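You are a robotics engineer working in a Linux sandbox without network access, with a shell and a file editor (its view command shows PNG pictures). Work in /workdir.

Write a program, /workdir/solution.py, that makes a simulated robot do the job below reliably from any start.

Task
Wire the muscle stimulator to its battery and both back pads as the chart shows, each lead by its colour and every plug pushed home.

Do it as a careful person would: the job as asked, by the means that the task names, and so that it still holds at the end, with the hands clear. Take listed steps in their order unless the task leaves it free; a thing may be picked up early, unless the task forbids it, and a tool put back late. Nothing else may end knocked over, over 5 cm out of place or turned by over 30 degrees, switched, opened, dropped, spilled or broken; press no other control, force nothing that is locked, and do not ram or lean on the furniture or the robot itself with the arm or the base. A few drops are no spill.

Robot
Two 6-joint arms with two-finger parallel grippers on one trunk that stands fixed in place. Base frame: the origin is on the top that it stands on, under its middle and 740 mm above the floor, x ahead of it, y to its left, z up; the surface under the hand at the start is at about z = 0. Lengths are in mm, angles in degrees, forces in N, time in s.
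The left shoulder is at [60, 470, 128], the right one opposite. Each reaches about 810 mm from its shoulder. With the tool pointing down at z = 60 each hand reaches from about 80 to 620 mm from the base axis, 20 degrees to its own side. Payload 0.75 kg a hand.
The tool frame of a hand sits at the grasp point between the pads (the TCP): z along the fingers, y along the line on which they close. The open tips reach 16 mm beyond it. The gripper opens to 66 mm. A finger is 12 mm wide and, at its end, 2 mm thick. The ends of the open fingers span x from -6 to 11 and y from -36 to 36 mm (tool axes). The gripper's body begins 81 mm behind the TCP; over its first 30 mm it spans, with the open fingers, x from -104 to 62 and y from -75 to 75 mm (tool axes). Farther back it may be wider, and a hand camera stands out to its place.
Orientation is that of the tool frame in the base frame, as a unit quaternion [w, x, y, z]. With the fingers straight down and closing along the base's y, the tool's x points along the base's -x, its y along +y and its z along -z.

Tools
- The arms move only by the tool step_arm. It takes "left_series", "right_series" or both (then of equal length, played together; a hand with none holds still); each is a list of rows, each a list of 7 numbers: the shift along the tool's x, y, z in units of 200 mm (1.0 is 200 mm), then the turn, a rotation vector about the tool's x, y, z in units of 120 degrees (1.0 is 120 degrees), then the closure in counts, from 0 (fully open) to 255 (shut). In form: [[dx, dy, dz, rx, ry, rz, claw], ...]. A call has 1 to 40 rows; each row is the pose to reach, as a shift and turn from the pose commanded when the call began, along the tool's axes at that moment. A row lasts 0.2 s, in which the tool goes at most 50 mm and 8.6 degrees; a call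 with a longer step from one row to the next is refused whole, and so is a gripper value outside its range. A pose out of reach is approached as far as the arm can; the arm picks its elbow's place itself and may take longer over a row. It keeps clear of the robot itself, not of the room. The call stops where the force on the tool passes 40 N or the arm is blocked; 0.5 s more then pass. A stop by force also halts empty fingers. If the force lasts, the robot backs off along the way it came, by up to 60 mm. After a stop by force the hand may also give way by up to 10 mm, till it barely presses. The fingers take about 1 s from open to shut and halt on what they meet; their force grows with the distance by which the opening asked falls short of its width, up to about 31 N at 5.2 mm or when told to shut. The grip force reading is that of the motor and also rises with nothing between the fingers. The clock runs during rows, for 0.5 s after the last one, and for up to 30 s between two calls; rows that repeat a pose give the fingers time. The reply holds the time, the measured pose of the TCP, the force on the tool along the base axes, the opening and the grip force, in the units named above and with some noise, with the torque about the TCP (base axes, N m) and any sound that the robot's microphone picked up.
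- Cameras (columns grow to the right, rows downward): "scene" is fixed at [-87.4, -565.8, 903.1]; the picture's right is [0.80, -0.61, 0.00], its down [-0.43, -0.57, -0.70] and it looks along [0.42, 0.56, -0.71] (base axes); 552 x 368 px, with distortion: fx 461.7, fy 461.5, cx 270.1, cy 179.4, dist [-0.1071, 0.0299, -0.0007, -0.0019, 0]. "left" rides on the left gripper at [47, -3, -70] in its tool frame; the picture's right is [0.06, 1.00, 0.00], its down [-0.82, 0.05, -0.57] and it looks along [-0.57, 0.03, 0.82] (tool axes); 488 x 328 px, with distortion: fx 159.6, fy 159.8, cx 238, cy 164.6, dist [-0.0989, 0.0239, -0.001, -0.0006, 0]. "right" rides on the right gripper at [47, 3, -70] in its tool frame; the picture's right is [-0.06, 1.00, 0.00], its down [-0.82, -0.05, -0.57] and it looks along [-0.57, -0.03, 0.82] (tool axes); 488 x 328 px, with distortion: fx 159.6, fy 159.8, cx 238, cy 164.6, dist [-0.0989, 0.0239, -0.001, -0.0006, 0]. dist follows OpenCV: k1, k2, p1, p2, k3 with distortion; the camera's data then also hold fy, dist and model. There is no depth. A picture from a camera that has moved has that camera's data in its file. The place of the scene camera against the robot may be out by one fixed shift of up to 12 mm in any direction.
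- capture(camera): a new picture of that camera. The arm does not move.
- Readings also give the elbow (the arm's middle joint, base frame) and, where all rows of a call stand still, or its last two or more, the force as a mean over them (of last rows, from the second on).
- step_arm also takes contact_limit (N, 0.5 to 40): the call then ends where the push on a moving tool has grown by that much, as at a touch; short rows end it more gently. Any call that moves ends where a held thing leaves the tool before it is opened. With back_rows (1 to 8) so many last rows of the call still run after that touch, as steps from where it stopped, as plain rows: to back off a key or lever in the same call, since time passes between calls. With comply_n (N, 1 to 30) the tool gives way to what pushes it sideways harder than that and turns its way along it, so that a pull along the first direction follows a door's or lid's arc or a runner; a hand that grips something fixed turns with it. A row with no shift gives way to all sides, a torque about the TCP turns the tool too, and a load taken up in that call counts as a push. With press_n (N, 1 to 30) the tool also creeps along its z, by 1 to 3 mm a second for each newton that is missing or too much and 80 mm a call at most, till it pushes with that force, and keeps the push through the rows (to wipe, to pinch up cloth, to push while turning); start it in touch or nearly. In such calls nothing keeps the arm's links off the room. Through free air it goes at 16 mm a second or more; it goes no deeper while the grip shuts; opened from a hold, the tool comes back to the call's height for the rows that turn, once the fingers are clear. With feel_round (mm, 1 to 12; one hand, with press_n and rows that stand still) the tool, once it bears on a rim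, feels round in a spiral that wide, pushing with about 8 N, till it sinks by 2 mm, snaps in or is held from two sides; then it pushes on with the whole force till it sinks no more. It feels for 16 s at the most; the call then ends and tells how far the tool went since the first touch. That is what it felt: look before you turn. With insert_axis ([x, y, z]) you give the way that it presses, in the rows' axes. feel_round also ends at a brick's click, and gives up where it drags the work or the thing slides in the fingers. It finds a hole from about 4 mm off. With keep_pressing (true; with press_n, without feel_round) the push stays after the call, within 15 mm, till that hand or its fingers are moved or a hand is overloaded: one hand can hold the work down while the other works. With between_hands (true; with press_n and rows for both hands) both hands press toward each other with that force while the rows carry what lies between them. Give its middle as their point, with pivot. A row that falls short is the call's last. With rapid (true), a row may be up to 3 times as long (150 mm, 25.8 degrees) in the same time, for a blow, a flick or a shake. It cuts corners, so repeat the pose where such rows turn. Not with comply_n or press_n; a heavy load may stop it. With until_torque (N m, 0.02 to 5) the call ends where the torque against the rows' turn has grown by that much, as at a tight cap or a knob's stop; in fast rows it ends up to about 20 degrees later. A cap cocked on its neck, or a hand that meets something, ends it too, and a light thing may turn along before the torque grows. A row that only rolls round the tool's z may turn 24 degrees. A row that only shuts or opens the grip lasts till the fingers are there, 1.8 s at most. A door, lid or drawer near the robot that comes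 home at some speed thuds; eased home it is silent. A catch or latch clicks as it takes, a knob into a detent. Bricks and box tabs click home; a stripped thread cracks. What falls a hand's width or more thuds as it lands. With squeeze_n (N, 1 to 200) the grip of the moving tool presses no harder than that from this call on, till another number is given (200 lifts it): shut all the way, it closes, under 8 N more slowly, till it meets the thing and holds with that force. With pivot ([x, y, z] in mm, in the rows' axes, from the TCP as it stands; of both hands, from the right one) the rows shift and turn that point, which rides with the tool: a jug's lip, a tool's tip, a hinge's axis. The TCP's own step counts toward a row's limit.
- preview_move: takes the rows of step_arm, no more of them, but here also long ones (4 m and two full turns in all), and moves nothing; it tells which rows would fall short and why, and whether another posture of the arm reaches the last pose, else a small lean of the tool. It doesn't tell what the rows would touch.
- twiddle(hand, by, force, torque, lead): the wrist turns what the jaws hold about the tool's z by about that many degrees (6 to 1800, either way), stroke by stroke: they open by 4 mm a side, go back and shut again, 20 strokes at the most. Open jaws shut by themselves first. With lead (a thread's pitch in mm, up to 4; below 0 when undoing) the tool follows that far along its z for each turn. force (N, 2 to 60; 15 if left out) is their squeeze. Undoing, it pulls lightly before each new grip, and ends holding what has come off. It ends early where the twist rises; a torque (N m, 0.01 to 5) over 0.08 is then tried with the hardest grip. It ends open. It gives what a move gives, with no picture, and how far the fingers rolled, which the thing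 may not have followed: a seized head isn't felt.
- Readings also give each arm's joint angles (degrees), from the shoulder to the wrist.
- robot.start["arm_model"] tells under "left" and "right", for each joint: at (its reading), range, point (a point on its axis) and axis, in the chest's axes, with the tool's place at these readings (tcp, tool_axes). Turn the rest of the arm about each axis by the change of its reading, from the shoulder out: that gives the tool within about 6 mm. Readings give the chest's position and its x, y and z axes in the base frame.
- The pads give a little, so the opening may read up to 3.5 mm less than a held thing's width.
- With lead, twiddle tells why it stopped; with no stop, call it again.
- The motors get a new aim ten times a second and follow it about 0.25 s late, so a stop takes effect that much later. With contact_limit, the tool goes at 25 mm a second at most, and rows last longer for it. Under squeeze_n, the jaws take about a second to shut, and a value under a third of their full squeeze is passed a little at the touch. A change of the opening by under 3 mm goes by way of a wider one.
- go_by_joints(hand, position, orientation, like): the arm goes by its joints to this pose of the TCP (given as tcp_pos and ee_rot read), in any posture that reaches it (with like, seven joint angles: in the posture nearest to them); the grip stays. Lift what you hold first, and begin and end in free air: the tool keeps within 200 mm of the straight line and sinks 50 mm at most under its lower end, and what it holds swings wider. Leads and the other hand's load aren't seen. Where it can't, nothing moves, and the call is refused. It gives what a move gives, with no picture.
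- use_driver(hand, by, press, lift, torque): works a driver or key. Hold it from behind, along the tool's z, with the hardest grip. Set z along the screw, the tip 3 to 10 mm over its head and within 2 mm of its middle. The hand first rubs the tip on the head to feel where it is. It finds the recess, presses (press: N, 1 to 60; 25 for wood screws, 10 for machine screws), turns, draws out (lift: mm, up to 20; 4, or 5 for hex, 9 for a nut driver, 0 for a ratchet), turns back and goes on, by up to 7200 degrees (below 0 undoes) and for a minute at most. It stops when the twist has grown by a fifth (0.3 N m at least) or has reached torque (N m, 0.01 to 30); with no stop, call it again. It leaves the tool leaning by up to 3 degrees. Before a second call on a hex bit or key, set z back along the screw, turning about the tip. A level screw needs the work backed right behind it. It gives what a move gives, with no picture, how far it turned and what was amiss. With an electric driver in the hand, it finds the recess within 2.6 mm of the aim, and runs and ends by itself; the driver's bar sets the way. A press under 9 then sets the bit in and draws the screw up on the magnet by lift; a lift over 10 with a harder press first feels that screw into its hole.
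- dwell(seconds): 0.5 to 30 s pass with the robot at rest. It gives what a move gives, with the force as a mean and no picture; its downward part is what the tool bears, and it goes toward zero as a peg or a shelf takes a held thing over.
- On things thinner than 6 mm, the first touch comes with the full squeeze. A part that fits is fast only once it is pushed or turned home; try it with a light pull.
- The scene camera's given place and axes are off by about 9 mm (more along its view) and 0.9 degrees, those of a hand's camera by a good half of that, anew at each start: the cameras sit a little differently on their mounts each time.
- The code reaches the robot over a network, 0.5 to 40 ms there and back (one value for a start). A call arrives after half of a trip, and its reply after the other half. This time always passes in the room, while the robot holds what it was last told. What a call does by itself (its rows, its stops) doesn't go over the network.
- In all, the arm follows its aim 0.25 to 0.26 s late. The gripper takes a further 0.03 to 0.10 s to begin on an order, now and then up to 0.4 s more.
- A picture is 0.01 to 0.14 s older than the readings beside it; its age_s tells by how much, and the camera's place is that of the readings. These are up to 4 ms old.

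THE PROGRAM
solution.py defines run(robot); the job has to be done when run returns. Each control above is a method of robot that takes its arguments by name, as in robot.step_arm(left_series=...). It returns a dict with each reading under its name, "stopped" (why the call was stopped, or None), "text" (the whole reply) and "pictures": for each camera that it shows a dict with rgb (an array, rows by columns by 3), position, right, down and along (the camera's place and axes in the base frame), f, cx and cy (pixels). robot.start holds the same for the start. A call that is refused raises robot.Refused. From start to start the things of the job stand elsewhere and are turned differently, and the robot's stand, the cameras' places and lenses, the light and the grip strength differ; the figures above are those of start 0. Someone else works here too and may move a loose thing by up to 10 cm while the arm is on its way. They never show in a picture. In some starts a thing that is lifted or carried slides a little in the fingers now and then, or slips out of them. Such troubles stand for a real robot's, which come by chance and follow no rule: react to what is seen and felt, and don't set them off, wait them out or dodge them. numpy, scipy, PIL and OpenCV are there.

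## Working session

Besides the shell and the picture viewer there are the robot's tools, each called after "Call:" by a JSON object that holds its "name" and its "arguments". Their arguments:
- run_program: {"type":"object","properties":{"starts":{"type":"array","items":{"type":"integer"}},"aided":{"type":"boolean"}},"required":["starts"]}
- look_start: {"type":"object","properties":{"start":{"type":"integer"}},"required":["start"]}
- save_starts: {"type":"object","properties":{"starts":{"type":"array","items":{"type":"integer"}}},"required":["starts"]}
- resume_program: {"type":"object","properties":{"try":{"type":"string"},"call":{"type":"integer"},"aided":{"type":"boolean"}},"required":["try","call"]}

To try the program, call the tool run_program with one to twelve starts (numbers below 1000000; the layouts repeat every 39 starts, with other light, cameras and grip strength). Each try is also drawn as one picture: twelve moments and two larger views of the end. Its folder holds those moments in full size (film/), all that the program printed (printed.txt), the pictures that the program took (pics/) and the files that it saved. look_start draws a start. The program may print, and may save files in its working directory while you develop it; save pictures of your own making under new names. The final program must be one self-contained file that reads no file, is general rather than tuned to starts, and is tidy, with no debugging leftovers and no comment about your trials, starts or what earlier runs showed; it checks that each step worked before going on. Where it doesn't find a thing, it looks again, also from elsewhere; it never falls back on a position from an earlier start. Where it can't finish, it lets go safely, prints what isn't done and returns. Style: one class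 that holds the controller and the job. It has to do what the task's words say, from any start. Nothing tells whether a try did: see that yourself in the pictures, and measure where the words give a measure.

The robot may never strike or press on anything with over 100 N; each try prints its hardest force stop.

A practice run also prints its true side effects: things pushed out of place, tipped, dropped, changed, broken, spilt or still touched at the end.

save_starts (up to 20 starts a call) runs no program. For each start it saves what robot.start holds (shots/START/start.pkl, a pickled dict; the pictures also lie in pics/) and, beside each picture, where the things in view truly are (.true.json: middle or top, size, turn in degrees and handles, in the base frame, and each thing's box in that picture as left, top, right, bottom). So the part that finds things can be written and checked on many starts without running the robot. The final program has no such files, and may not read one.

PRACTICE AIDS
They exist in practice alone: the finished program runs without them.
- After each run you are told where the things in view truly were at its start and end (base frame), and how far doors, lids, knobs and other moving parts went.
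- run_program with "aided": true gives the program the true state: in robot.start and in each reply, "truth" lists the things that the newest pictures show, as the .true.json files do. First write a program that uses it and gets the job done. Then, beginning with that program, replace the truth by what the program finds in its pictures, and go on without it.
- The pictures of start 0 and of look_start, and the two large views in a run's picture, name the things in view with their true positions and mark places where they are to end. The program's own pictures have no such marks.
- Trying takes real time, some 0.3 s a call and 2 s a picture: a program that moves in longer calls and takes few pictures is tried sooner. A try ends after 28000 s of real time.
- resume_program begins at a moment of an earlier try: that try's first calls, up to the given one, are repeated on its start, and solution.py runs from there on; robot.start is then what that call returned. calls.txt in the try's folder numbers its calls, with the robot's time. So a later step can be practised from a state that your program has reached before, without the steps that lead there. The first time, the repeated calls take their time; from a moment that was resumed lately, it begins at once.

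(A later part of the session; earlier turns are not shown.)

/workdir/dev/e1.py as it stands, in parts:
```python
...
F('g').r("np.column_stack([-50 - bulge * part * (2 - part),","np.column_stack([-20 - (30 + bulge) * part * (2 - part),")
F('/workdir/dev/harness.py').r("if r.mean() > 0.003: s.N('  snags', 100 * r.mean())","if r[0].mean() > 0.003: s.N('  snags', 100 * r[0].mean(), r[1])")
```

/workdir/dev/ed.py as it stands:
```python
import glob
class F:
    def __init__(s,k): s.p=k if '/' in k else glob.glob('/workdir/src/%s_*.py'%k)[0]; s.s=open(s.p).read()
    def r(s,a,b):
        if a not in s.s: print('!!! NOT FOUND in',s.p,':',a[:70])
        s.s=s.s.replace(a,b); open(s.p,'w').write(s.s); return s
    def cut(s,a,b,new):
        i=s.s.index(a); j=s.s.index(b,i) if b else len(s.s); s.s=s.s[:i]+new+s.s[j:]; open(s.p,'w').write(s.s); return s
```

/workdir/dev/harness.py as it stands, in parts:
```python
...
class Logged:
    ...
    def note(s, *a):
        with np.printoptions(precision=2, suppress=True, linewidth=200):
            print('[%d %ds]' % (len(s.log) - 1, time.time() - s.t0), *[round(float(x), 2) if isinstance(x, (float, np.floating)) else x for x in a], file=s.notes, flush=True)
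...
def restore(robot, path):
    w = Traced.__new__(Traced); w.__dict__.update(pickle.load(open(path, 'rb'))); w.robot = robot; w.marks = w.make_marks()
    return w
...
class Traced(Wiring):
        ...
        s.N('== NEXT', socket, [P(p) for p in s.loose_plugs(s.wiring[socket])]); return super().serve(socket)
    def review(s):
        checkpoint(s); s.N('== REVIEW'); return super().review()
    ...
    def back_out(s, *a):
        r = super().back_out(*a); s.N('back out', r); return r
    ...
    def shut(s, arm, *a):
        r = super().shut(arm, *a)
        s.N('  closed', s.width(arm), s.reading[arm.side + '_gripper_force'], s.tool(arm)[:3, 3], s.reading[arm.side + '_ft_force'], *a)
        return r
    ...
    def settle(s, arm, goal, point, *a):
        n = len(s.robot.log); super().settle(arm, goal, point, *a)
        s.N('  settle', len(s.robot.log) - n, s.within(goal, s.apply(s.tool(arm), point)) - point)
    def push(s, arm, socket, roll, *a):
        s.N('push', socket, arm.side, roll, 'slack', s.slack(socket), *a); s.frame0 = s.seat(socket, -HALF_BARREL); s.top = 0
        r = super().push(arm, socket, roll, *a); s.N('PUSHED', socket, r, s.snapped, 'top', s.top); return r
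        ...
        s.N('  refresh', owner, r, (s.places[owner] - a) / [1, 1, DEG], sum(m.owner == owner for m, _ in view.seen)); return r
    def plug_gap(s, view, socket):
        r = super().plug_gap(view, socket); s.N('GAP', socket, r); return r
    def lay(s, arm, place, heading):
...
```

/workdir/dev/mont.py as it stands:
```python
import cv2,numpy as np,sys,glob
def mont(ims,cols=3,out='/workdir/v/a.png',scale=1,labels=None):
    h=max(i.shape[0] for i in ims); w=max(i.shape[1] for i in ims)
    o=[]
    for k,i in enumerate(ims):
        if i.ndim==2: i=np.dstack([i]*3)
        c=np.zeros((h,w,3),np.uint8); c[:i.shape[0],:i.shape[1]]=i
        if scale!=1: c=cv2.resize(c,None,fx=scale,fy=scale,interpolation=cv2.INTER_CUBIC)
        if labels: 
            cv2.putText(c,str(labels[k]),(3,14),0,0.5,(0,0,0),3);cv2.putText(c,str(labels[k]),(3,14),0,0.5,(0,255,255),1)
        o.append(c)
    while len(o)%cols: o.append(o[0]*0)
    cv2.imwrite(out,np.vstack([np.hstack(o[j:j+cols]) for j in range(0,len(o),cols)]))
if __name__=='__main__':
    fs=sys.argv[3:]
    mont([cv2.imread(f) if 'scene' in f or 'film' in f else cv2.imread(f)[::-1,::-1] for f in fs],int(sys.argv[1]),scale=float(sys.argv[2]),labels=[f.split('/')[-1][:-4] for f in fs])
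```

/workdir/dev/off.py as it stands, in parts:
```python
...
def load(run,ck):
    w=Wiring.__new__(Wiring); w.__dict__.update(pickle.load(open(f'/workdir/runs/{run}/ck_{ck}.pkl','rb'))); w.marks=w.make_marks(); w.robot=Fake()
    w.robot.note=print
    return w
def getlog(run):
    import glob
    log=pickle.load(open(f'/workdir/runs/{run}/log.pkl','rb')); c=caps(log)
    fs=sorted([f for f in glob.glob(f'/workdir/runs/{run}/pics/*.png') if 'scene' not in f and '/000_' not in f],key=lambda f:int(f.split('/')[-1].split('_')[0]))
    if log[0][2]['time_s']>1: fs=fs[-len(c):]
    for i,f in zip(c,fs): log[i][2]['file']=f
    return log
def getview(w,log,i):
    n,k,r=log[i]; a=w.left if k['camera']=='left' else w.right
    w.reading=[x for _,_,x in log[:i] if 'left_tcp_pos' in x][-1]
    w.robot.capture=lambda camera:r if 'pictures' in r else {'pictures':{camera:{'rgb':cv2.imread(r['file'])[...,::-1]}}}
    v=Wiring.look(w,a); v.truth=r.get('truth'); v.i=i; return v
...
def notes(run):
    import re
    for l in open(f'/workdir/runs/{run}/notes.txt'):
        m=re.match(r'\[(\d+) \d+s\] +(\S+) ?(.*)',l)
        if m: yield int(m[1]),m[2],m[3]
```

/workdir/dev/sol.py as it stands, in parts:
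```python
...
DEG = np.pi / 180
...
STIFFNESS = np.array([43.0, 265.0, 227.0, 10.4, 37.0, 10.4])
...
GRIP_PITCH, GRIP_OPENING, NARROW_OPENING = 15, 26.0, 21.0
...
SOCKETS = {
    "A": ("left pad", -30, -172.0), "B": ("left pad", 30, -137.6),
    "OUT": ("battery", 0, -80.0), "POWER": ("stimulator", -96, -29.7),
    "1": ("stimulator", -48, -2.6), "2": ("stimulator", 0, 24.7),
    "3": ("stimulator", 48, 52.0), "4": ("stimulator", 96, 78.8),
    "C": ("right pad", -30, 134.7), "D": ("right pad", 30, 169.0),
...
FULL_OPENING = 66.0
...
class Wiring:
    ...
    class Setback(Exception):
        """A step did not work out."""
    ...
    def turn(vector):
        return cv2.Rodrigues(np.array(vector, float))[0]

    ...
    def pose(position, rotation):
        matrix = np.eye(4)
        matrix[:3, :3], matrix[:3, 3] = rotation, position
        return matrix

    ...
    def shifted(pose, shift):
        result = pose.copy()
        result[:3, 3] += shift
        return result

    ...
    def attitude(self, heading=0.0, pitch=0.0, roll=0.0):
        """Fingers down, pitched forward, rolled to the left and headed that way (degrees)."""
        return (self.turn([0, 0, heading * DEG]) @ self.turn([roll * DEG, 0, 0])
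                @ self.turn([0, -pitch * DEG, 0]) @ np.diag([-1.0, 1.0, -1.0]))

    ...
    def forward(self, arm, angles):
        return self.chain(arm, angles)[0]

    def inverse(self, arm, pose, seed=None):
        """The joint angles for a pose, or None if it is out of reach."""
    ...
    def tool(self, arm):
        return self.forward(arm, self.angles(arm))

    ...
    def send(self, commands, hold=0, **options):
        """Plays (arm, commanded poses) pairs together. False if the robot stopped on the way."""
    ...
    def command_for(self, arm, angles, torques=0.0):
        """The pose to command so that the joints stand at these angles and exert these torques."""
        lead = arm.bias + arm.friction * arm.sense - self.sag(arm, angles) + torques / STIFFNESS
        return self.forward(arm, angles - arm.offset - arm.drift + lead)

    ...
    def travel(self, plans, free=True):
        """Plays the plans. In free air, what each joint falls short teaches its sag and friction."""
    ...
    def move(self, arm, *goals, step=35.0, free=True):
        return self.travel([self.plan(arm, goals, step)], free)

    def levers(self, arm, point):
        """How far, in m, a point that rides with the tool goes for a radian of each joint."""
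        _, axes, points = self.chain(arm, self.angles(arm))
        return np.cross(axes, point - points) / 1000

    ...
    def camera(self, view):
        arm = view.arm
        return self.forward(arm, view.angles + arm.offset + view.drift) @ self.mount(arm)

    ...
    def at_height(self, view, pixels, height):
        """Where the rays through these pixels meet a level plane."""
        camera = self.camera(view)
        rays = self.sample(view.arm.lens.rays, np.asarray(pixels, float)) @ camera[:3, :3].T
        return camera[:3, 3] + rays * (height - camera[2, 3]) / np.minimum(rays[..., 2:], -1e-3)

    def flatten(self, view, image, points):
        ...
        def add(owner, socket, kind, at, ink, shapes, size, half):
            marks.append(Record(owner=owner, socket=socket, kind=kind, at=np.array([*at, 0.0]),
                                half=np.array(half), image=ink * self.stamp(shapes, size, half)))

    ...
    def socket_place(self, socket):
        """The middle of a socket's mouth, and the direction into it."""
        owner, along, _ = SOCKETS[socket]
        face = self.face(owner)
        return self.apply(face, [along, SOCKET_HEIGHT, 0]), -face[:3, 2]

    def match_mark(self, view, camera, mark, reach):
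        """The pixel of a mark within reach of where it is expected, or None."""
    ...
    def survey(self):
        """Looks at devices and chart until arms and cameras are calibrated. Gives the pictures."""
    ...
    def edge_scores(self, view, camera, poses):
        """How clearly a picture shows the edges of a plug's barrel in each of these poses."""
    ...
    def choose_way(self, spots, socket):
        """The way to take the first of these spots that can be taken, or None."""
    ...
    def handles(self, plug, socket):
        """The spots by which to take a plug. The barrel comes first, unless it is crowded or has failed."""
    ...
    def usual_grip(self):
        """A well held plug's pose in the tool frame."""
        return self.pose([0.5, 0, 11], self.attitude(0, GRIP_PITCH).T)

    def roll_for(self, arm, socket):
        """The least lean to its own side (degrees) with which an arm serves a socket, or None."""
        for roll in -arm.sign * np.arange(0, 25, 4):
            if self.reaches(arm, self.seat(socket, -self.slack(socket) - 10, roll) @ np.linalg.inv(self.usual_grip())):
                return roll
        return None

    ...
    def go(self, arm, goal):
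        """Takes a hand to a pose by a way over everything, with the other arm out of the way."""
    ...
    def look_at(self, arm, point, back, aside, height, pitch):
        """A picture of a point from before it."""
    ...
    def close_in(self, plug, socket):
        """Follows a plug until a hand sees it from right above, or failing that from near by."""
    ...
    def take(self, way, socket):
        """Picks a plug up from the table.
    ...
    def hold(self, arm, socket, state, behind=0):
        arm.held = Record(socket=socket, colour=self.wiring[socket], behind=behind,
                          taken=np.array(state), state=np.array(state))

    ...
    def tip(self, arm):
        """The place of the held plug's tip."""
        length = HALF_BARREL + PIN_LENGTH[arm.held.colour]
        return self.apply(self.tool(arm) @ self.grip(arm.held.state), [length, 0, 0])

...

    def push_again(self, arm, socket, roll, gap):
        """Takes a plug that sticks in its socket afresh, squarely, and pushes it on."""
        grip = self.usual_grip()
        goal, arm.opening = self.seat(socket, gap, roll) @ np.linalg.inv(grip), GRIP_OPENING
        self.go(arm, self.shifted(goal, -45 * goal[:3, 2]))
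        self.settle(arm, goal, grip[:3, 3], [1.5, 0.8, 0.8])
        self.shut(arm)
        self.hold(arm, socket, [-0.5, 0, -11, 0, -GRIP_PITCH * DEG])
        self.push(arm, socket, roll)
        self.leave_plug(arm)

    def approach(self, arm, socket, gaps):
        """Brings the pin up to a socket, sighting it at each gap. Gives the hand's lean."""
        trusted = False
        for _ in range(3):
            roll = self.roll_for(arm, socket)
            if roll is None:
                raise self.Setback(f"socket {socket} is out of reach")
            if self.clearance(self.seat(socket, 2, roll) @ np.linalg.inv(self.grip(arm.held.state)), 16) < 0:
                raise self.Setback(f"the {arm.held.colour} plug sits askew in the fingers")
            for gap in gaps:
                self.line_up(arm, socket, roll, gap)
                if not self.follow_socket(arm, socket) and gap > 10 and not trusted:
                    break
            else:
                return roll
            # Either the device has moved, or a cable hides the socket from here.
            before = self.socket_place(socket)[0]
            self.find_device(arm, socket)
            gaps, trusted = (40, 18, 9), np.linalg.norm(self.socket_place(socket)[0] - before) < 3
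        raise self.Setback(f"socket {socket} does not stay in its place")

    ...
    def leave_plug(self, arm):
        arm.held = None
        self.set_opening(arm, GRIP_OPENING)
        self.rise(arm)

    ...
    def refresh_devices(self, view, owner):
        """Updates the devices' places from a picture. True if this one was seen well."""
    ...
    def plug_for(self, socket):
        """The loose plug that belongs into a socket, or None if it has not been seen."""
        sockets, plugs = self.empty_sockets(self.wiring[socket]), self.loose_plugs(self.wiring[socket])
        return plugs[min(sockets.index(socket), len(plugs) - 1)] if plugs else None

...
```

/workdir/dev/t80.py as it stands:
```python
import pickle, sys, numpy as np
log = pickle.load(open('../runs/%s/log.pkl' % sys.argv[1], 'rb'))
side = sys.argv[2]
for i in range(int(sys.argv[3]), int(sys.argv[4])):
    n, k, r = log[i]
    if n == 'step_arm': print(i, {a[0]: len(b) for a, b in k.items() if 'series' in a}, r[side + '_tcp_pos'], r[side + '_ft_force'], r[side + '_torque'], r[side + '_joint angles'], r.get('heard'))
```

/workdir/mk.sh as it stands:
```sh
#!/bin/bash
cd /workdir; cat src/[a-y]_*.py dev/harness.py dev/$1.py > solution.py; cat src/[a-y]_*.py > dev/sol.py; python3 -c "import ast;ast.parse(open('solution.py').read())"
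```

```bash
cd /workdir/dev; cat pic.py; python3 pic.py 2 1.5 020_start126:256 020_start126:398 020_start126:665 020_start126:667; grep -B3 -A8 pop ../runs/013_start2/notes.txt | cut -c1-120
```

```text
# pic.py cols scale run:call ...
from off import *
logs={}; ims=[]; cols=int(sys.argv[1]); k=float(sys.argv[2])
for a in sys.argv[3:]:
    if ':' in a: run,a=a.split(':')
    if run not in logs: logs[run]=getlog(run)
    i=max(c for c in caps(logs[run]) if c<=int(a))
    im=cv2.resize(cv2.imread(logs[run][i][2]['file'])[::-1,::-1],None,fx=k,fy=k,interpolation=cv2.INTER_CUBIC)
    cv2.putText(im,f'{run}:{i}',(3,14),0,0.5,(0,255,255)); ims.append(im)
while len(ims)%cols: ims.append(0*ims[0])
cv2.imwrite('/workdir/v/a.png',np.vstack([np.hstack(ims[j:j+cols]) for j in range(0,len(ims),cols)]))
[134 309s]   settle 3 [0.21 0.31 0.87]
[136 319s]   closed 14.3 31.9 [328.24  -9.69  19.78] [1.9, 3.6, 2.4]
[138 328s]   grip [  1.85   0.   -10.77   0.   -15.  ] -> [  6.4   -0.36 -10.77   0.   -15.  ] 0.7 14.3
[145 366s] step_arm SAYS ['heard: pop']
[145 366s]   settle 6 [8.38 2.01 0.34]
[146 367s]   grip [  6.4   -0.36 -10.77   0.   -15.  ] -> [  7.88  -0.47 -10.77   0.   -15.  ] 0.65 14.3
[146 367s]   follow True [-0.18  1.07 -0.92]
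[151 388s]   settle 5 [-0.33 -1.78  0.42]
[152 390s]   grip [  7.88  -0.47 -10.77   0.   -15.  ] -> [  7.04  -0.71 -10.77  -0.   -15.  ] 0.75 14.3
[152 390s]   follow True [ 0.24 -1.45  0.64]
[154 397s]   settle 2 [ 1.56  0.37 -0.2 ]
[155 398s]   grip [  7.04  -0.71 -10.77  -0.   -15.  ] -> [  7.47  -0.78 -10.77  -0.   -15.  ] 0.8 14.3
```

View /workdir/v/a.png

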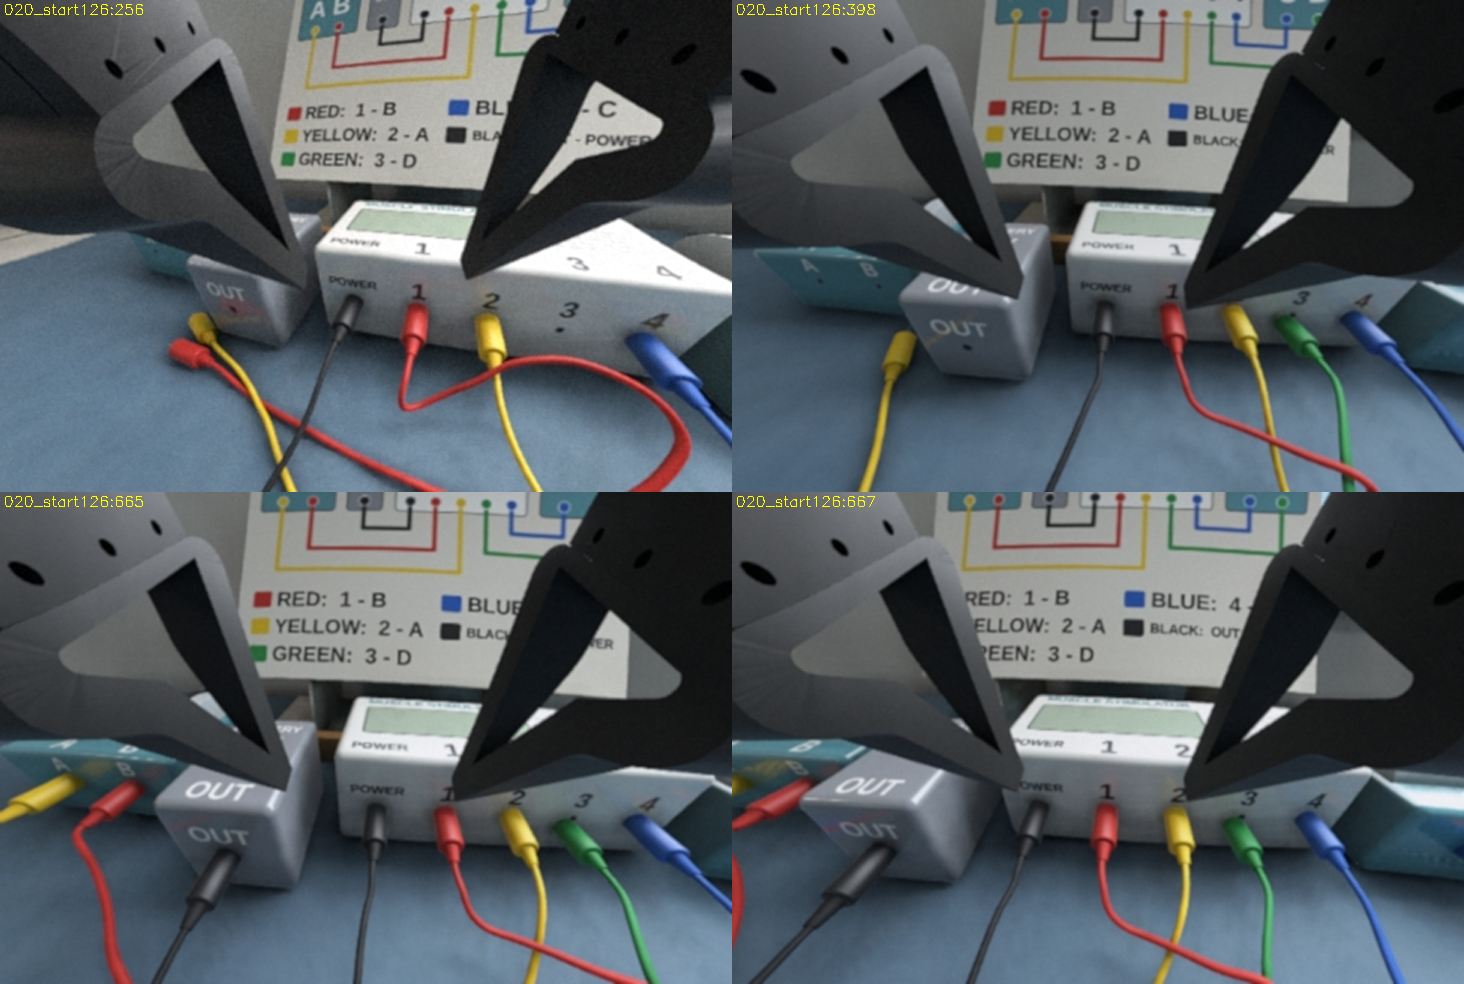

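```bash
cd /workdir/dev; cat off.py; grep -l plug_gap t*.py; du -sh ../runs; df -h /workdir | tail -1
```

```text
import sys,pickle,importlib; sys.path.insert(0,'/workdir/dev')
from sol import *
from mont import mont
np.set_printoptions(precision=2,suppress=True,linewidth=200)
class Fake: pass
def load(run,ck):
    w=Wiring.__new__(Wiring); w.__dict__.update(pickle.load(open(f'/workdir/runs/{run}/ck_{ck}.pkl','rb'))); w.marks=w.make_marks(); w.robot=Fake()
    w.robot.note=print
    return w
def getlog(run):
    import glob
    log=pickle.load(open(f'/workdir/runs/{run}/log.pkl','rb')); c=caps(log)
    fs=sorted([f for f in glob.glob(f'/workdir/runs/{run}/pics/*.png') if 'scene' not in f and '/000_' not in f],key=lambda f:int(f.split('/')[-1].split('_')[0]))
    if log[0][2]['time_s']>1: fs=fs[-len(c):]
    for i,f in zip(c,fs): log[i][2]['file']=f
    return log
def getview(w,log,i):
    n,k,r=log[i]; a=w.left if k['camera']=='left' else w.right
    w.reading=[x for _,_,x in log[:i] if 'left_tcp_pos' in x][-1]
    w.robot.capture=lambda camera:r if 'pictures' in r else {'pictures':{camera:{'rgb':cv2.imread(r['file'])[...,::-1]}}}
    v=Wiring.look(w,a); v.truth=r.get('truth'); v.i=i; return v
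def caps(log): return [i for i,(n,k,r) in enumerate(log) if n=='capture' and k['camera']!='scene']
def u8(x): return np.clip(x,0,255).astype(np.uint8)
def overlay(w,v,pose,img,k=6,half=(40,52),col=(0,0,255),pin=28):
    c=np.int32(w.pixels(v,pose[:3,3])); lo=np.maximum(c-half,0); hi=lo+2*np.array(half)
    im=cv2.resize(u8(img)[lo[1]:hi[1],lo[0]:hi[0]],None,fx=k,fy=k,interpolation=cv2.INTER_CUBIC)
    im=np.dstack([im]*3) if im.ndim==2 else im[...,::-1].copy()
    to=lambda p:np.int32((w.pixels(v,w.apply(pose,p))-lo+.5)*k)
    for part in PLUG_PARTS: cv2.polylines(im,[cv2.convexHull(to(part))],True,col)
    cv2.circle(im,to([pin,0,0]).tolist(),3,col)
    return im[::-1,::-1]
def ck_before(run,i):
    import glob
    return max(k for k in [int(f.split('ck_')[1][:-4]) for f in glob.glob(f'/workdir/runs/{run}/ck_*.pkl')] if k<=i)
def notes(run):
    import re
    for l in open(f'/workdir/runs/{run}/notes.txt'):
        m=re.match(r'\[(\d+) \d+s\] +(\S+) ?(.*)',l)
        if m: yield int(m[1]),m[2],m[3]
t54.py
11G	../runs
/dev/vda        252G   13G   69G  16% /
```

```bash
cd /workdir/dev; cat > t81.py <<'EOF'
from off import *
import time, glob
shifts = np.mgrid[-13:3.5, -10:10.5, -10:10.5].reshape(3, -1).T
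def wide(w, v, s):
    seat = w.seat(s); return w.edge_scores(v, w.camera(v), [seat @ w.pose(x, np.eye(3)) for x in shifts])
run = '020_start126'; log = getlog(run)
for ck, calls, s in ((485, (405, 407), '3'), (485, (431, 433), '3'), (653, (672, 674), '3'), (653, (725, 727), '3'), (485, (405, 407), '2'), (485, (405, 407), '4'), (653, (665, 667), 'POWER'), (485, (398, 400), 'POWER'), (485, (398, 400), 'OUT'), (256, (209, 256), '3')):
    w = load(run, ck); sc = []
    for c in calls:
        v = getview(w, log, c); ok = w.refresh_devices(v, SOCKETS[s][0]); t = time.time(); sc.append(wide(w, v, s)); t = time.time() - t
    m = np.mean(sc, 0); print(calls, s, shifts[m.argmax()], round(m.max(), 3), [(shifts[x.argmax()], round(x.max(), 3)) for x in sc], round(t, 1))
for run in sorted(glob.glob('../runs/020_*'))[:8]:
    run = run.split('/')[-1]; log = getlog(run); out = []
    for i, what, rest in notes(run):
        if what == '==' and 'REVIEW' in rest: break
        if what == 'GAP':
            s = rest.split()[0]
            try: w = load(run, i)
            except FileNotFoundError: continue
            v = getview(w, log, i); w.refresh_devices(v, SOCKETS[s][0])
            e = [o for o in SOCKETS if o not in w.filled and SOCKETS[o][0] == SOCKETS[s][0] and abs(SOCKETS[o][1] - SOCKETS[s][1]) < 70]
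            out.append('%s %.2f' % (s, wide(w, v, s).max()) + ''.join(' (%s %.2f)' % (o, wide(w, v, o).max()) for o in e[:1]))
    print(run, ' | '.join(out))
EOF
python3 t81.py
```

```text
(405, 407) 3 [ 1.  4. -4.] 0.236 [(array([-2.,  4., -1.]), np.float32(0.261)), (array([ 1.,  4., -4.]), np.float32(0.222))] 0.4
(431, 433) 3 [ 1.  4. -4.] 0.234 [(array([ 0.,  4., -3.]), np.float32(0.255)), (array([-2.,  3., -2.]), np.float32(0.227))] 0.4
(672, 674) 3 [-1.  4. -3.] 0.228 [(array([-3.,  4., -1.]), np.float32(0.258)), (array([-4.,  3., -1.]), np.float32(0.221))] 0.4
(725, 727) 3 [-1.  4. -3.] 0.229 [(array([-2.,  4., -2.]), np.float32(0.256)), (array([-4.,  3., -1.]), np.float32(0.234))] 0.3
(405, 407) 2 [-2. -1.  1.] 0.307 [(array([ 0.,  0., -1.]), np.float32(0.37)), (array([-9., -5.,  7.]), np.float32(0.267))] 0.3
(405, 407) 4 [ 1. -1. -2.] 0.251 [(array([-4.,  2.,  4.]), np.float32(0.256)), (array([ 1., -1., -2.]), np.float32(0.27))] 0.3
(665, 667) POWER [-3. -1.  0.] 0.183 [(array([-5., -1.,  2.]), np.float32(0.181)), (array([-5., -2.,  3.]), np.float32(0.198))] 0.3
(398, 400) POWER [-3. -1.  0.] 0.178 [(array([-4., -1.,  2.]), np.float32(0.147)), (array([-5., -2.,  3.]), np.float32(0.214))] 0.3
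(398, 400) OUT [0. 6. 5.] 0.045 [(array([-1.,  5.,  6.]), np.float32(0.042)), (array([ 3.,  3., -8.]), np.float32(0.051))] 0.4
(209, 256) 3 [-10.   7.   5.] 0.041 [(array([1., 0., 8.]), np.float32(0.044)), (array([-2.,  3., -2.]), np.float32(0.096))] 0.4
020_start117 2 0.31 (1 0.03) | 1 0.48 (POWER 0.14) | 4 0.43 (3 0.08) | POWER 0.58 | B 0.37 (A 0.07) | A 0.55 | OUT 0.39 | D 0.26 (C 0.09) | C 0.26
020_start118 2 0.41 (1 0.05) | 4 0.29 (3 0.04) | POWER 0.27 (1 0.05) | 1 0.34 | C 0.39 (D 0.08) | B 0.37 (A 0.07) | A 0.49 | D 0.35 | OUT 0.22
020_start120 2 0.36 (1 0.05) | 4 0.33 (3 0.05) | 1 0.32 (POWER 0.09) | POWER 0.37 | A 0.46 (B 0.07) | C 0.28 (D 0.08) | B 0.31 | D 0.28 | OUT 0.27
020_start121 4 0.33 (3 0.05) | 2 0.50 (1 0.05) | POWER 0.50 (1 0.07) | 1 0.47 | C 0.29 (D 0.07) | A 0.47 (B 0.04) | B 0.32 | D 0.20 | OUT 0.29
020_start122 4 0.36 (3 0.06) | 2 0.46 (1 0.07) | POWER 0.45 (1 0.05) | 1 0.36 | C 0.24 (D 0.07) | A 0.47 (B 0.08) | B 0.31 | D 0.25 | OUT 0.27
020_start123 2 0.42 (1 0.07) | POWER 0.43 (1 0.05) | 4 0.36 (3 0.08) | 1 0.36 | A 0.43 (B 0.07) | B 0.35 | OUT 0.31 | D 0.32 (C 0.06) | C 0.31
020_start124 2 0.35 (1 0.04) | POWER 0.37 (1 0.03) | 4 0.30 (3 0.04) | 1 0.30 | A 0.51 (B 0.08) | C 0.19 (D 0.05) | B 0.33 | D 0.17 | OUT 0.31
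020_start125 2 0.35 (1 0.05) | POWER 0.38 (1 0.04) | 4 0.28 (3 0.04) | 1 0.31 | A 0.51 (B 0.07) | C 0.26 (D 0.04) | B 0.37 | D 0.23 | OUT 0.24
```

```bash
cd /workdir/dev; cat > /tmp/e2.py <<'EOF'
import sys; sys.path.insert(0, '/workdir/dev')
from ed import F
F('g').cut('    def plug_gap(', '    def review(', '''    def plug_offset(self, view, socket):
        """How far the plug in a socket stands out of its home and to the left of it, or None if none is seen."""
        seat = self.seat(socket)
        offsets = np.mgrid[-8:14:0.3, -9:9.1:0.5].reshape(2, -1).T
        scores = self.edge_scores(view, self.camera(view),
                                  [seat @ self.pose([-gap, aside, 0], np.eye(3)) for gap, aside in offsets])
        best = np.argmax(scores - 0.01 * abs(offsets[:, 1]))
        return offsets[best] if scores[best] > 0.13 else None

    def is_home(self, offset):
        gap, aside = offset
        return -3.3 < gap < (3.3 if self.snapped else 1.7) and abs(aside) < 2.8

    def inspect(self, arm, socket):
        """The offset of the plug in a socket, or None if it is empty. When in doubt, looks from other sides."""
        arm.opening, offsets = FULL_OPENING, []
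        hole = next(mark for mark in self.marks if mark.socket == socket and mark.kind == "hole")
        for station in ((50, 0, 125, 25), (70, 30 * arm.sign, 130, 35), (130, -25, 140, 40)):
            view = self.look_at(arm, self.socket_place(socket)[0], *station)
            if self.refresh_devices(view, SOCKETS[socket][0]):
                offset = self.plug_offset(view, socket)
                if offset is not None:
                    if self.is_home(offset):
                        return offset
                    offsets.append(offset)
                if self.match_mark(view, self.camera(view), hole, 3) is not None:
                    return None
        if offsets:
            return np.median(offsets, axis=0)
        return np.zeros(2) if self.snapped else None

    def make_sure(self, arm, socket):
        """Checks that a plug is home. One that is not is pushed on, and drawn out if that does not help."""
        for pushed in (False, True, True):
            offset, roll = self.inspect(arm, socket), self.roll_for(arm, socket)
            if offset is None:
                self.filled.discard(socket)
                raise self.Setback(f"no {self.wiring[socket]} plug is seen in socket {socket}")
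            if self.is_home(offset):
                self.home.add(socket)
                return
            if roll is None:
                break
            self.take_again(arm, socket, roll, *offset)
            if pushed and self.back_out(arm, socket):
                self.filled.discard(socket)
                break
            self.push(arm, socket, roll)
            self.leave_plug(arm)
        raise self.Setback(f"the plug for socket {socket} is not home")

''')
F('f').cut('    def push_again(', '    def approach(', '''    def take_again(self, arm, socket, roll, gap, aside):
        """Takes a plug that sticks in its socket, squarely."""
        grip = self.usual_grip()
        goal = self.seat(socket, gap, roll) @ self.pose([0, aside, 0], np.eye(3)) @ np.linalg.inv(grip)
        arm.opening = GRIP_OPENING
        self.go(arm, self.shifted(goal, -45 * goal[:3, 2]))
        self.settle(arm, goal, grip[:3, 3], [1.5, 0.8, 0.8])
        self.shut(arm)
        self.hold(arm, socket, [-0.5, 0, -11, 0, -GRIP_PITCH * DEG])

''')
F('d').r('''        camera = self.camera(view)
        marks = [mark for mark in self.marks if mark.owner in (owners or self.places)
                 and not (mark.kind == "hole" and mark.socket in self.filled)]
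''', '''        camera, held = self.camera(view), view.arm.held
        covered = self.filled - {held and held.socket}
        marks = [mark for mark in self.marks if mark.owner in (owners or self.places)
                 and not (mark.kind == "hole" and mark.socket in covered)]
''')
F('/workdir/dev/harness.py').r('''    def plug_gap(s, view, socket):
        r = super().plug_gap(view, socket)''', '''    def plug_offset(s, view, socket):
        r = super().plug_offset(view, socket)''')
EOF
python3 /tmp/e2.py; cd ..; ./mk.sh x3; cd dev; cat > t82.py <<'EOF'
from off import *
import glob, collections
D = collections.defaultdict(list)
for run in sorted(glob.glob('../runs/020_*') + glob.glob('../runs/019_*')):
    run = run.split('/')[-1]; log = getlog(run); rev = None
    for i, what, rest in notes(run):
        if what == '==': rev = load(run, i) if 'REVIEW' in rest else None
        if what == 'GAP':
            s = rest.split()[0]
            try: w = rev or load(run, i)
            except FileNotFoundError: continue
            v = getview(w, log, i); w.refresh_devices(v, SOCKETS[s][0]); o = w.plug_offset(v, s); w.snapped = True
            if o is None or not w.is_home(o): print(run, i, s, o, rest)
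            else: D[s].append(o)
for s, v in D.items(): v = np.array(v); print(s, len(v), v.min(0), v.max(0), v.std(0))
EOF
python3 t82.py
```

```text
020_start126 405 3 [2.8 4. ] 3 None
020_start126 407 3 [3.7 3. ] 3 5.1
020_start126 431 3 [2.8 4.5] 3 None
020_start126 433 3 [4.  2.5] 3 5.7
020_start126 457 3 [3.4 4.5] 3 None
020_start126 459 3 [4.9 2.5] 3 6.6
020_start126 665 POWER [ 3.4 -1. ] POWER 3.3
020_start126 672 3 [4. 4.] 3 None
020_start126 674 3 [4.9 2.5] 3 5.4
020_start126 698 3 [3.7 4. ] 3 None
020_start126 700 3 [5.2 2.5] 3 6.3
020_start126 725 3 [3.7 4. ] 3 None
020_start126 727 3 [4.9 2.5] 3 5.4
2 49 [-0.5 -0.5] [1.6 0. ] [0.5  0.22]
4 49 [-0.2 -0.5] [1.9 0.5] [0.47 0.22]
POWER 48 [-0.8 -1. ] [2.2 0.5] [0.66 0.4 ]
1 47 [-0.2 -1. ] [1.9 0. ] [0.38 0.27]
A 48 [-0.2 -1. ] [1.6 0.5] [0.54 0.3 ]
C 49 [-1.1 -0.5] [1.9 0. ] [0.68 0.25]
B 48 [-0.5 -0.5] [1.6 0.5] [0.55 0.25]
D 48 [-1.7 -0.5] [2.2 1. ] [0.92 0.29]
OUT 48 [-0.8 -1. ] [1.  0.5] [0.42 0.34]
3 25 [ 0.1 -0.5] [1.6 0.5] [0.45 0.17]
```

```bash
cd /workdir/dev; cat > /tmp/e3.py <<'EOF'
import sys; sys.path.insert(0, '/workdir/dev')
from ed import F
F('g').r('abs(aside) < 2.8', 'abs(aside) < 1.9').r('''    def work(self):
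        views = self.survey()
''', '''    def prepare(self):
        """Finds the devices, reads the chart and finds the leads."""
        views = self.survey()
''').r('''        steps, reviewed, rescanned = dict''', '''
    def work(self):
        """Serves the sockets until a last check finds them all filled, or their tries are used up."""
        steps, reviewed, rescanned = dict''').r('''            self.work()
''', '''            self.prepare()
            self.work()
''')
EOF
python3 /tmp/e3.py; cat > x6.py <<'EOF'
def experiment(L):
    w = restore(L, '/workdir/runs/020_start126/ck_396.pkl'); w.popped = True
    Traced.prepare = lambda s: None
    w.run()
EOF
cd ..; ./mk.sh x6
```

```text
(no output)
```

Call:
{"name": "resume_program", "arguments": {"try": "020_start126", "call": 396}}

```text
start 126: the program ran to its end; ended at 823 s after 398 calls; force stops 0; side effects: none; picture: runs/021_start126/film.png
truly, at the start (base frame, mm): green lead middle [186.0, 38.0, 3.0]; green plug middle [155.0, 300.0, 8.0], turned 7.0 degrees; green plug middle [214.0, -224.0, 8.0], turned -174.0 degrees; red lead middle [354.0, -57.0, 3.0]; red plug middle [352.0, 206.0, 8.0], turned -176.0 degrees; red plug middle [350.0, -318.0, 8.0], turned -5.0 degrees; black lead middle [291.0, 116.0, 3.0]; black plug middle [283.0, 378.0, 8.0], turned 3.0 degrees; black plug middle [298.0, -145.0, 8.0], turned -179.0 degrees; blue lead middle [355.0, 28.0, 4.0]; blue plug middle [342.0, 287.0, 8.0], turned -3.0 degrees; blue plug middle [313.0, -221.0, 8.0], turned 157.0 degrees; yellow lead middle [383.0, 83.0, 3.0]; yellow plug middle [387.0, 347.0, 8.0], turned 179.0 degrees; yellow plug middle [382.0, -181.0, 8.0], turned 0.0 degrees; battery box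 middle [439.0, 172.0, 40.0], turned -87.0 degrees
truly, at the end (base frame, mm): green lead middle [286.0, -149.0, 20.0]; green plug middle [422.0, -76.0, 34.0], turned 148.0 degrees; green plug middle [406.0, -262.0, 40.0], turned 90.0 degrees; red lead middle [344.0, 86.0, 18.0]; red plug middle [422.0, 280.0, 40.0], turned 90.0 degrees; red plug middle [420.0, 16.0, 40.0], turned 93.0 degrees; black lead middle [261.0, 115.0, 20.0]; black plug middle [376.0, 169.0, 40.0], turned -88.0 degrees; black plug middle [416.0, 64.0, 39.0], turned -93.0 degrees; blue lead middle [315.0, -100.0, 16.0]; blue plug middle [423.0, -128.0, 40.0], turned 91.0 degrees; blue plug middle [407.0, -202.0, 40.0], turned 90.0 degrees; yellow lead middle [335.0, 149.0, 14.0]; yellow plug middle [423.0, 340.0, 40.0], turned -87.0 degrees; yellow plug middle [422.0, -32.0, 40.0], turned -89.0 degrees; ridged roller middle [295.0, -424.0, 24.0], turned -90.0 degrees
Setback: the plug for socket 3 is not home.
Setback: the plug for socket 3 is not home.
Not done: no plug is home in 3.
```

```bash
cd /workdir; sed -n 8,75p runs/021_start126/notes.txt | grep -v "     f [1-8]" | cut -c1-130; cd dev; python3 t80.py 021_start126 right 38 50
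```

```text
[7 13s] GAP 2 [0.7 0. ]
[9 15s]   refresh stimulator True [ 0.59 -0.37  0.03] 3
[9 15s] GAP 3 [3.1 4. ]
[11 17s]   refresh stimulator True [-1.3  -0.1   0.11] 4
[11 17s] GAP 3 [3.7 3. ]
[13 19s]   refresh stimulator True [ 0.52 -0.03 -0.08] 3
[13 20s] GAP 3 [4.6 3.5]
[16 24s]   settle 2 [-0.14  0.08  0.75]
[17 26s]   closed 13.9 28.3 [413.42 -56.43  53.57] [1.3, 1.1, 2.6]
[17 26s] push 3 right 0 slack 0.82
[18 27s]     f 0.0 [10.7  4.1 -0.8] [ 0.  -0.3] [-8 -9 -1]
[19 29s]     f 0.4 [10.6  4.1 -0.7] [ 0.1 -0.4] [-4 -2 -2]
[20 30s]     f 0.8 [10.6  4.1 -0.7] [ 0.1 -0.3] [0 5 3]
[32 53s]     f 9.6 [12.8  4.8  2. ] [2.4 2.4] [-24  -1   0]
[33 54s]     f 9.9 [13.5  4.5  1.9] [2.5 2.6] [-33 -10   4]
[34 58s]     f 0.0 [14.1  5.8  1.3] [2.6 2.7] [3 5 1]
[34 58s] PUSHED 3 True False top 9.91
[38 63s]   refresh stimulator True [ 0.35 -5.71 -0.46] 2
[38 64s] GAP 3 [2.8 4. ]
[40 66s]   refresh stimulator True [-0.96  0.04 -0.09] 4
[40 66s] GAP 3 [3.7 2.5]
[42 68s]   refresh stimulator True [0.75 0.02 0.05] 3
[42 68s] GAP 3 [4.9 3.5]
[47 75s]   settle 4 [-0.5   0.73  0.21]
[48 77s]   closed 13.9 29.0 [413.86 -56.46  54.66] [0.6, 0.0, -1.8]
[50 87s]   grip [ -0.5 -11. ] [-0.9  0.  -4.5] 0.12 13.9
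[50 87s] back out False
[50 87s] push 3 right 0 slack 6.37
[51 90s]     f 0.0 [ 4.8 -0.2  0.1] [-0.2 -0.2] [ -8 -10   0]
[52 91s]     f 0.4 [ 4.9 -0.3  0. ] [-0.1 -0.4] [-10  -8   1]
[53 93s]     f 0.8 [ 4.9 -0.3  0.1] [-0.  -0.4] [-4  0  0]
[69 133s]     f 0.0 [16.9  1.4  1.2] [2.5 2.3] [1 3 1]
[69 133s] PUSHED 3 True False top 8.91
[73 137s]   refresh stimulator True [-0.1  -5.3  -0.43] 2
[73 137s] GAP 3 [2.8 4. ]
[75 140s]   refresh stimulator True [ 0.17 -0.4   0.13] 4
[75 140s] GAP 3 [4.  2.5]
[77 142s]   refresh stimulator True [-0.2   0.36 -0.15] 3
[77 142s] GAP 3 [5.5 3. ]
[81 147s]   settle 3 [0.94 0.52 0.75]
[82 151s]   closed 13.9 29.2 [413.12 -61.57  53.75] [1.9, 2.5, 0.0]
[84 161s]   grip [ -0.5 -11. ] [-0.  0. -3.] 0.13 13.9
39 {'r': 5} [362.7, -81.6, 126.4] [4.2, 8.2, -0.5] [-0.09, 0.13, 0.02] [64.1, 17.0, 0.0, 94.4, -38.5, 55.6, 81.4] None
41 {'r': 4} [297.3, -75.3, 137.1] [2.0, 9.6, -1.0] [0.04, 0.09, 0.13] [74.6, 12.9, 0.0, 100.5, -45.6, 60.1, 94.3] None
43 {'r': 7} [404.2, -53.2, 94.8] [-3.3, -4.0, 1.9] [-0.13, 0.04, -0.01] [55.4, 32.5, 0.0, 69.6, -14.5, 68.5, 60.1] None
44 {'r': 5} [413.8, -47.3, 51.5] [1.0, 1.2, 2.0] [-0.06, 0.1, 0.09] [54.8, 36.5, 0.0, 71.1, -15.0, 62.2, 60.2] None
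45 {'r': 2} [414.0, -47.8, 51.1] [0.6, 0.6, 3.0] [-0.03, -0.06, 0.08] [54.8, 36.5, 0.0, 71.2, -15.0, 62.2, 60.2] None
46 {'r': 2} [412.8, -50.2, 48.8] [-5.9, -7.8, 0.6] [-0.06, 0.0, -0.12] [54.6, 36.7, 0.0, 71.2, -14.5, 62.8, 60.4] None
47 {'r': 2} [414.6, -48.6, 50.6] [4.5, 8.0, -2.6] [0.0, 0.11, -0.14] [54.6, 36.6, 0.0, 71.1, -14.7, 62.2, 60.3] None
48 {'r': 2} [414.3, -48.6, 51.1] [0.6, 0.0, -1.8] [0.13, -0.1, -0.04] [54.7, 36.6, 0.0, 71.1, -14.8, 62.4, 60.2] None
49 {'r': 7} [402.3, -53.4, 50.8] [15.3, 13.7, 0.8] [0.08, -0.1, 0.13] [55.7, 33.9, 0.0, 76.1, -16.1, 59.7, 63.1] None
```

```bash
cd /workdir; head -3 runs/021_start126/calls.txt; ls runs/021_start126 | head -20; cat > dev/x7.py <<'EOF'
def experiment(L):
    w = restore(L, '/workdir/runs/020_start126/ck_396.pkl'); a = w.right
    w.snapped = False
    o = w.inspect(a, '3'); w.take_again(a, '3', 0, *o)
    def T(tag):
        r = L.capture(camera='right')
        L.note(tag, w.tip(a), w.reading['right_ft_force'], [(t['name'][:5], np.round(t['centre'], 1).tolist()) for t in r['truth'] if t['name'] in ('green plug', 'muscle stimulator', 'yellow plug', 'blue plug') and t['centre'][0] > 370 and -130 < t['centre'][1] < 30])
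    T('start')
    p = w.tool(a); tip = w.tip(a)
    def about(v, back):
        R = w.turn(np.array(v) * DEG); return w.pose(tip - R @ tip - [back, 0, 0], R) @ p
    for back in (8, 14, 20, 26, 34, 44):
        w.move(a, *[about([s * 15, 0, 0], back) for s in (1, -1, 1, -1, 0)], step=5, free=False); T('roll %d' % back)
    w.leave_plug(a); w.inspect(a, '3'); T('end')
EOF
./mk.sh x7
```

```text
1 0.8 s go_by_joints
2 1.6 s go_by_joints
3 4.5 s step_arm
calls.txt
ck_0.pkl
ck_115.pkl
ck_153.pkl
ck_193.pkl
ck_237.pkl
ck_277.pkl
film
film.png
log.pkl
notes.txt
pics
printed.txt
solution.py
```

Call:
{"name": "resume_program", "arguments": {"try": "020_start126", "call": 396, "aided": true}}

```text
start 126: the program ran to its end; ended at 499 s after 36 calls; force stops 0; side effects: none; picture: runs/022_start126/film.png
truly, at the start (base frame, mm): green lead middle [186.0, 38.0, 3.0]; green plug middle [155.0, 300.0, 8.0], turned 7.0 degrees; green plug middle [214.0, -224.0, 8.0], turned -174.0 degrees; red lead middle [354.0, -57.0, 3.0]; red plug middle [352.0, 206.0, 8.0], turned -176.0 degrees; red plug middle [350.0, -318.0, 8.0], turned -5.0 degrees; black lead middle [291.0, 116.0, 3.0]; black plug middle [283.0, 378.0, 8.0], turned 3.0 degrees; black plug middle [298.0, -145.0, 8.0], turned -179.0 degrees; blue lead middle [355.0, 28.0, 4.0]; blue plug middle [342.0, 287.0, 8.0], turned -3.0 degrees; blue plug middle [313.0, -221.0, 8.0], turned 157.0 degrees; yellow lead middle [383.0, 83.0, 3.0]; yellow plug middle [387.0, 347.0, 8.0], turned 179.0 degrees; yellow plug middle [382.0, -181.0, 8.0], turned 0.0 degrees; battery box middle [439.0, 172.0, 40.0], turned -87.0 degrees
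truly, at the end (base frame, mm): green lead middle [226.0, -57.0, 14.0]; green plug middle [416.0, -59.0, 33.0], turned 97.0 degrees; green plug middle [225.0, -224.0, 8.0], turned 35.0 degrees; red lead middle [310.0, 101.0, 12.0]; red plug middle [306.0, 307.0, 8.0], turned 96.0 degrees; red plug middle [417.0, 33.0, 40.0], turned 91.0 degrees; black lead middle [245.0, 198.0, 13.0]; black plug middle [284.0, 402.0, 8.0], turned -35.0 degrees; black plug middle [413.0, 81.0, 39.0], turned -95.0 degrees; blue lead middle [312.0, -94.0, 17.0]; blue plug middle [419.0, -111.0, 40.0], turned 90.0 degrees; blue plug middle [407.0, -202.0, 40.0], turned 89.0 degrees; yellow lead middle [288.0, 79.0, 10.0]; yellow plug middle [399.0, 244.0, 8.0], turned -64.0 degrees; yellow plug middle [418.0, -15.0, 40.0], turned -90.0 degrees; muscle stimulator middle [480.0, -15.0, 43.0], turned -90.0 degrees
 plug') and t['centre'][0] > 370 and -130 < t['centre'][1] < 30])
                ~~~~~^^^
  File "solution.py", line 1314, in tip
    length = HALF_BARREL + PIN_LENGTH[arm.held.colour]
                                      ^^^^^^^^^^^^^^^
AttributeError: 'NoneType' object has no attribute 'colour'
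```

```bash
cd /workdir; grep "start\|roll\|SAYS\|GAP" runs/022_start126/notes.txt | cut -c1-190
```

```text
[3 6s] GAP 3 [3.1 4. ]
[5 8s] GAP 3 [3.7 3. ]
[7 11s] GAP 3 [4.9 3.5]
[11 17s] start [443.13 -56.71  43.5 ] [-1.8, -0.5, 2.5] [('green', [422.0, -55.0, 35.0]), ('blue ', [423.0, -107.0, 40.0]), ('yello', [423.0, -11.0, 40.0]), ('muscl', [486.0, -11.0, 43.0])]
[14 37s] roll 8 [441.41 -58.01  44.32] [11.2, 13.2, -1.7] [('green', [421.0, -56.0, 34.0]), ('blue ', [423.0, -108.0, 40.0]), ('yello', [422.0, -12.0, 40.0]), ('muscl', [485.0, -12.0, 43.0])
[17 59s] roll 14 [438.28 -59.66  44.63] [12.5, 13.6, -2.7] [('green', [419.0, -58.0, 34.0]), ('blue ', [421.0, -110.0, 40.0]), ('yello', [420.0, -14.0, 40.0]), ('muscl', [483.0, -13.0, 43.0]
[18 77s] step_arm SAYS ['stopped in row 20 (right hand): the held thing left the tool; the commanded pose is now the measured one']
[19 78s] roll 20 [430.16 -57.44  50.09] [4.7, 7.6, 4.6] [('green', [416.0, -59.0, 33.0]), ('blue ', [419.0, -111.0, 40.0]), ('yello', [418.0, -15.0, 40.0]), ('muscl', [480.0, -15.0, 43.0])]
[22 86s] roll 26 [419.97 -55.62  53.23] [6.3, 9.8, -1.2] [('green', [416.0, -59.0, 33.0]), ('blue ', [419.0, -111.0, 40.0]), ('yello', [418.0, -15.0, 40.0]), ('muscl', [480.0, -15.0, 43.0])]
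[25 94s] roll 34 [411.54 -54.32  53.64] [4.6, 10.6, -1.3] [('green', [416.0, -59.0, 33.0]), ('blue ', [419.0, -111.0, 40.0]), ('yello', [418.0, -15.0, 40.0]), ('muscl', [480.0, -15.0, 43.0])
[28 107s] roll 44 [400.55 -53.98  53.41] [4.5, 10.3, -1.4] [('green', [416.0, -59.0, 33.0]), ('blue ', [419.0, -111.0, 40.0]), ('yello', [418.0, -15.0, 40.0]), ('muscl', [480.0, -15.0, 43.0]
[33 113s] GAP 3 [5.8 4.5]
[35 115s] GAP 3 [8.2 2.5]
```

```bash
cd /workdir/dev; grep -n "self.plan(" ../src/*.py; cat > /tmp/e4.py <<'EOF'
import sys; sys.path.insert(0, '/workdir/dev')
from ed import F
F('c').cut('    def plan(', '    def travel(', '''    def route(self, arm, goals, step=35.0):
        """Joint angles that lead the true tool straight through the goals, turning it as its joints allow."""
        route = [self.angles(arm)]
        for goal in goals:
            first, last = route[-1], self.inverse(arm, goal)
            if last is None:
                continue
            start = self.forward(arm, first)[:3, 3]
            count = int(max(np.linalg.norm(goal[:3, 3] - start) / step, abs(last - first).max() / (7 * DEG))) + 1
            for part in np.arange(1, count + 1) / count:
                seed = first + part * (last - first)
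                pose = self.pose(start + part * (goal[:3, 3] - start), self.forward(arm, seed)[:3, :3])
                angles = self.inverse(arm, pose, seed)
                route.append(seed if angles is None else angles)
        return route[1:]

    def plan(self, arm, route):
        """The arm and the commands that take it along a route."""
        arm.wanted, commands = self.angles(arm), []
        for angles in route:
            arm.sense = np.clip(arm.sense + (angles - arm.wanted) / (0.05 * DEG), -1, 1)
            arm.wanted = angles
            commands.append(self.command_for(arm, angles))
        return arm, commands or [arm.command]

''').r('self.travel([self.plan(arm, goals, step)], free)', 'self.travel([self.plan(arm, self.route(arm, goals, step))], free)').r('''    def exert(self, arm''', '''    def give(self, arm, point, direction):
        """How many mm a point that rides with the tool gives way to a newton from that direction."""
        return 1000 * (np.square(self.levers(arm, point) @ direction) / STIFFNESS).sum()

    def pull(self, arm, source):
        """How hard the hand is pulled towards a point, going by how far it has stayed behind."""
        place = self.tool(arm)[:3, 3]
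        away = (place - source) / np.linalg.norm(place - source)
        return (self.forward(arm, arm.wanted)[:3, 3] - place) @ away / self.give(arm, place, away)

    def exert(self, arm''')
F('d').r('''            self.send([self.plan(arm, [self.station(arm, *values)]) for arm, values in zip(self.arms, pair)], 2)
''', '''            self.send([self.plan(arm, self.route(arm, [self.station(arm, *values)]))
                       for arm, values in zip(self.arms, pair)], 2)
''')
F('f').r('''            give = 1000 * (np.square(self.levers(arm, point) @ ahead) / STIFFNESS).sum()
            force = max(force + np.clip((2.5 - moved) / give * min(1 + force / 2, 2.2), -2, 1.2), 0)
''', '''            lacking = (2.5 - moved) / self.give(arm, point, ahead)
            force = max(force + np.clip(lacking * min(1 + force / 2, 2.2), -2, 1.2), 0)
''')
EOF
python3 /tmp/e4.py; cat > x7.py <<'EOF'
def experiment(L):
    w = restore(L, '/workdir/runs/020_start126/ck_375.pkl'); a = w.left; s = 'B'
    way = w.choose_way(w.handles(w.close_in(w.plug_for(s), s), s), s); w.take(way, s)
    src = w.seat('1')[:3, 3]
    def T(tag):
        r = L.capture(camera='scene'); L.note(tag, 'scene')
    def draw(goal, limit):
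        for q in w.route(a, [goal], 15):
            w.travel([w.plan(a, [q])], False); f = w.pull(a, src)
            L.note(' at', w.tool(a)[:3, 3].round(), 'pull', f, (a.wanted - w.angles(a)) / DEG)
            if f > limit: return False
        return True
    T('lifted'); p = w.tool(a)
    draw(w.pose([367, 306, 125], w.attitude(0, 28)), 2); T('taut')
    w.move(a, p, free=False)
    w.move(a, w.pose([190, 130, 112], w.attitude(70, 0)), free=False); T('back')
    draw(w.pose([150, 260, 112], w.attitude(70, 0)), 4); T('drawn')
    w.move(a, p, free=False); T('return')
    draw(w.pose([367, 306, 125], w.attitude(0, 28)), 2); T('again')
EOF
cd ..; ./mk.sh x7
```

```text
../src/c_arm.py:144:        return self.travel([self.plan(arm, goals, step)], free)
../src/d_see.py:301:            self.send([self.plan(arm, [self.station(arm, *values)]) for arm, values in zip(self.arms, pair)], 2)
```

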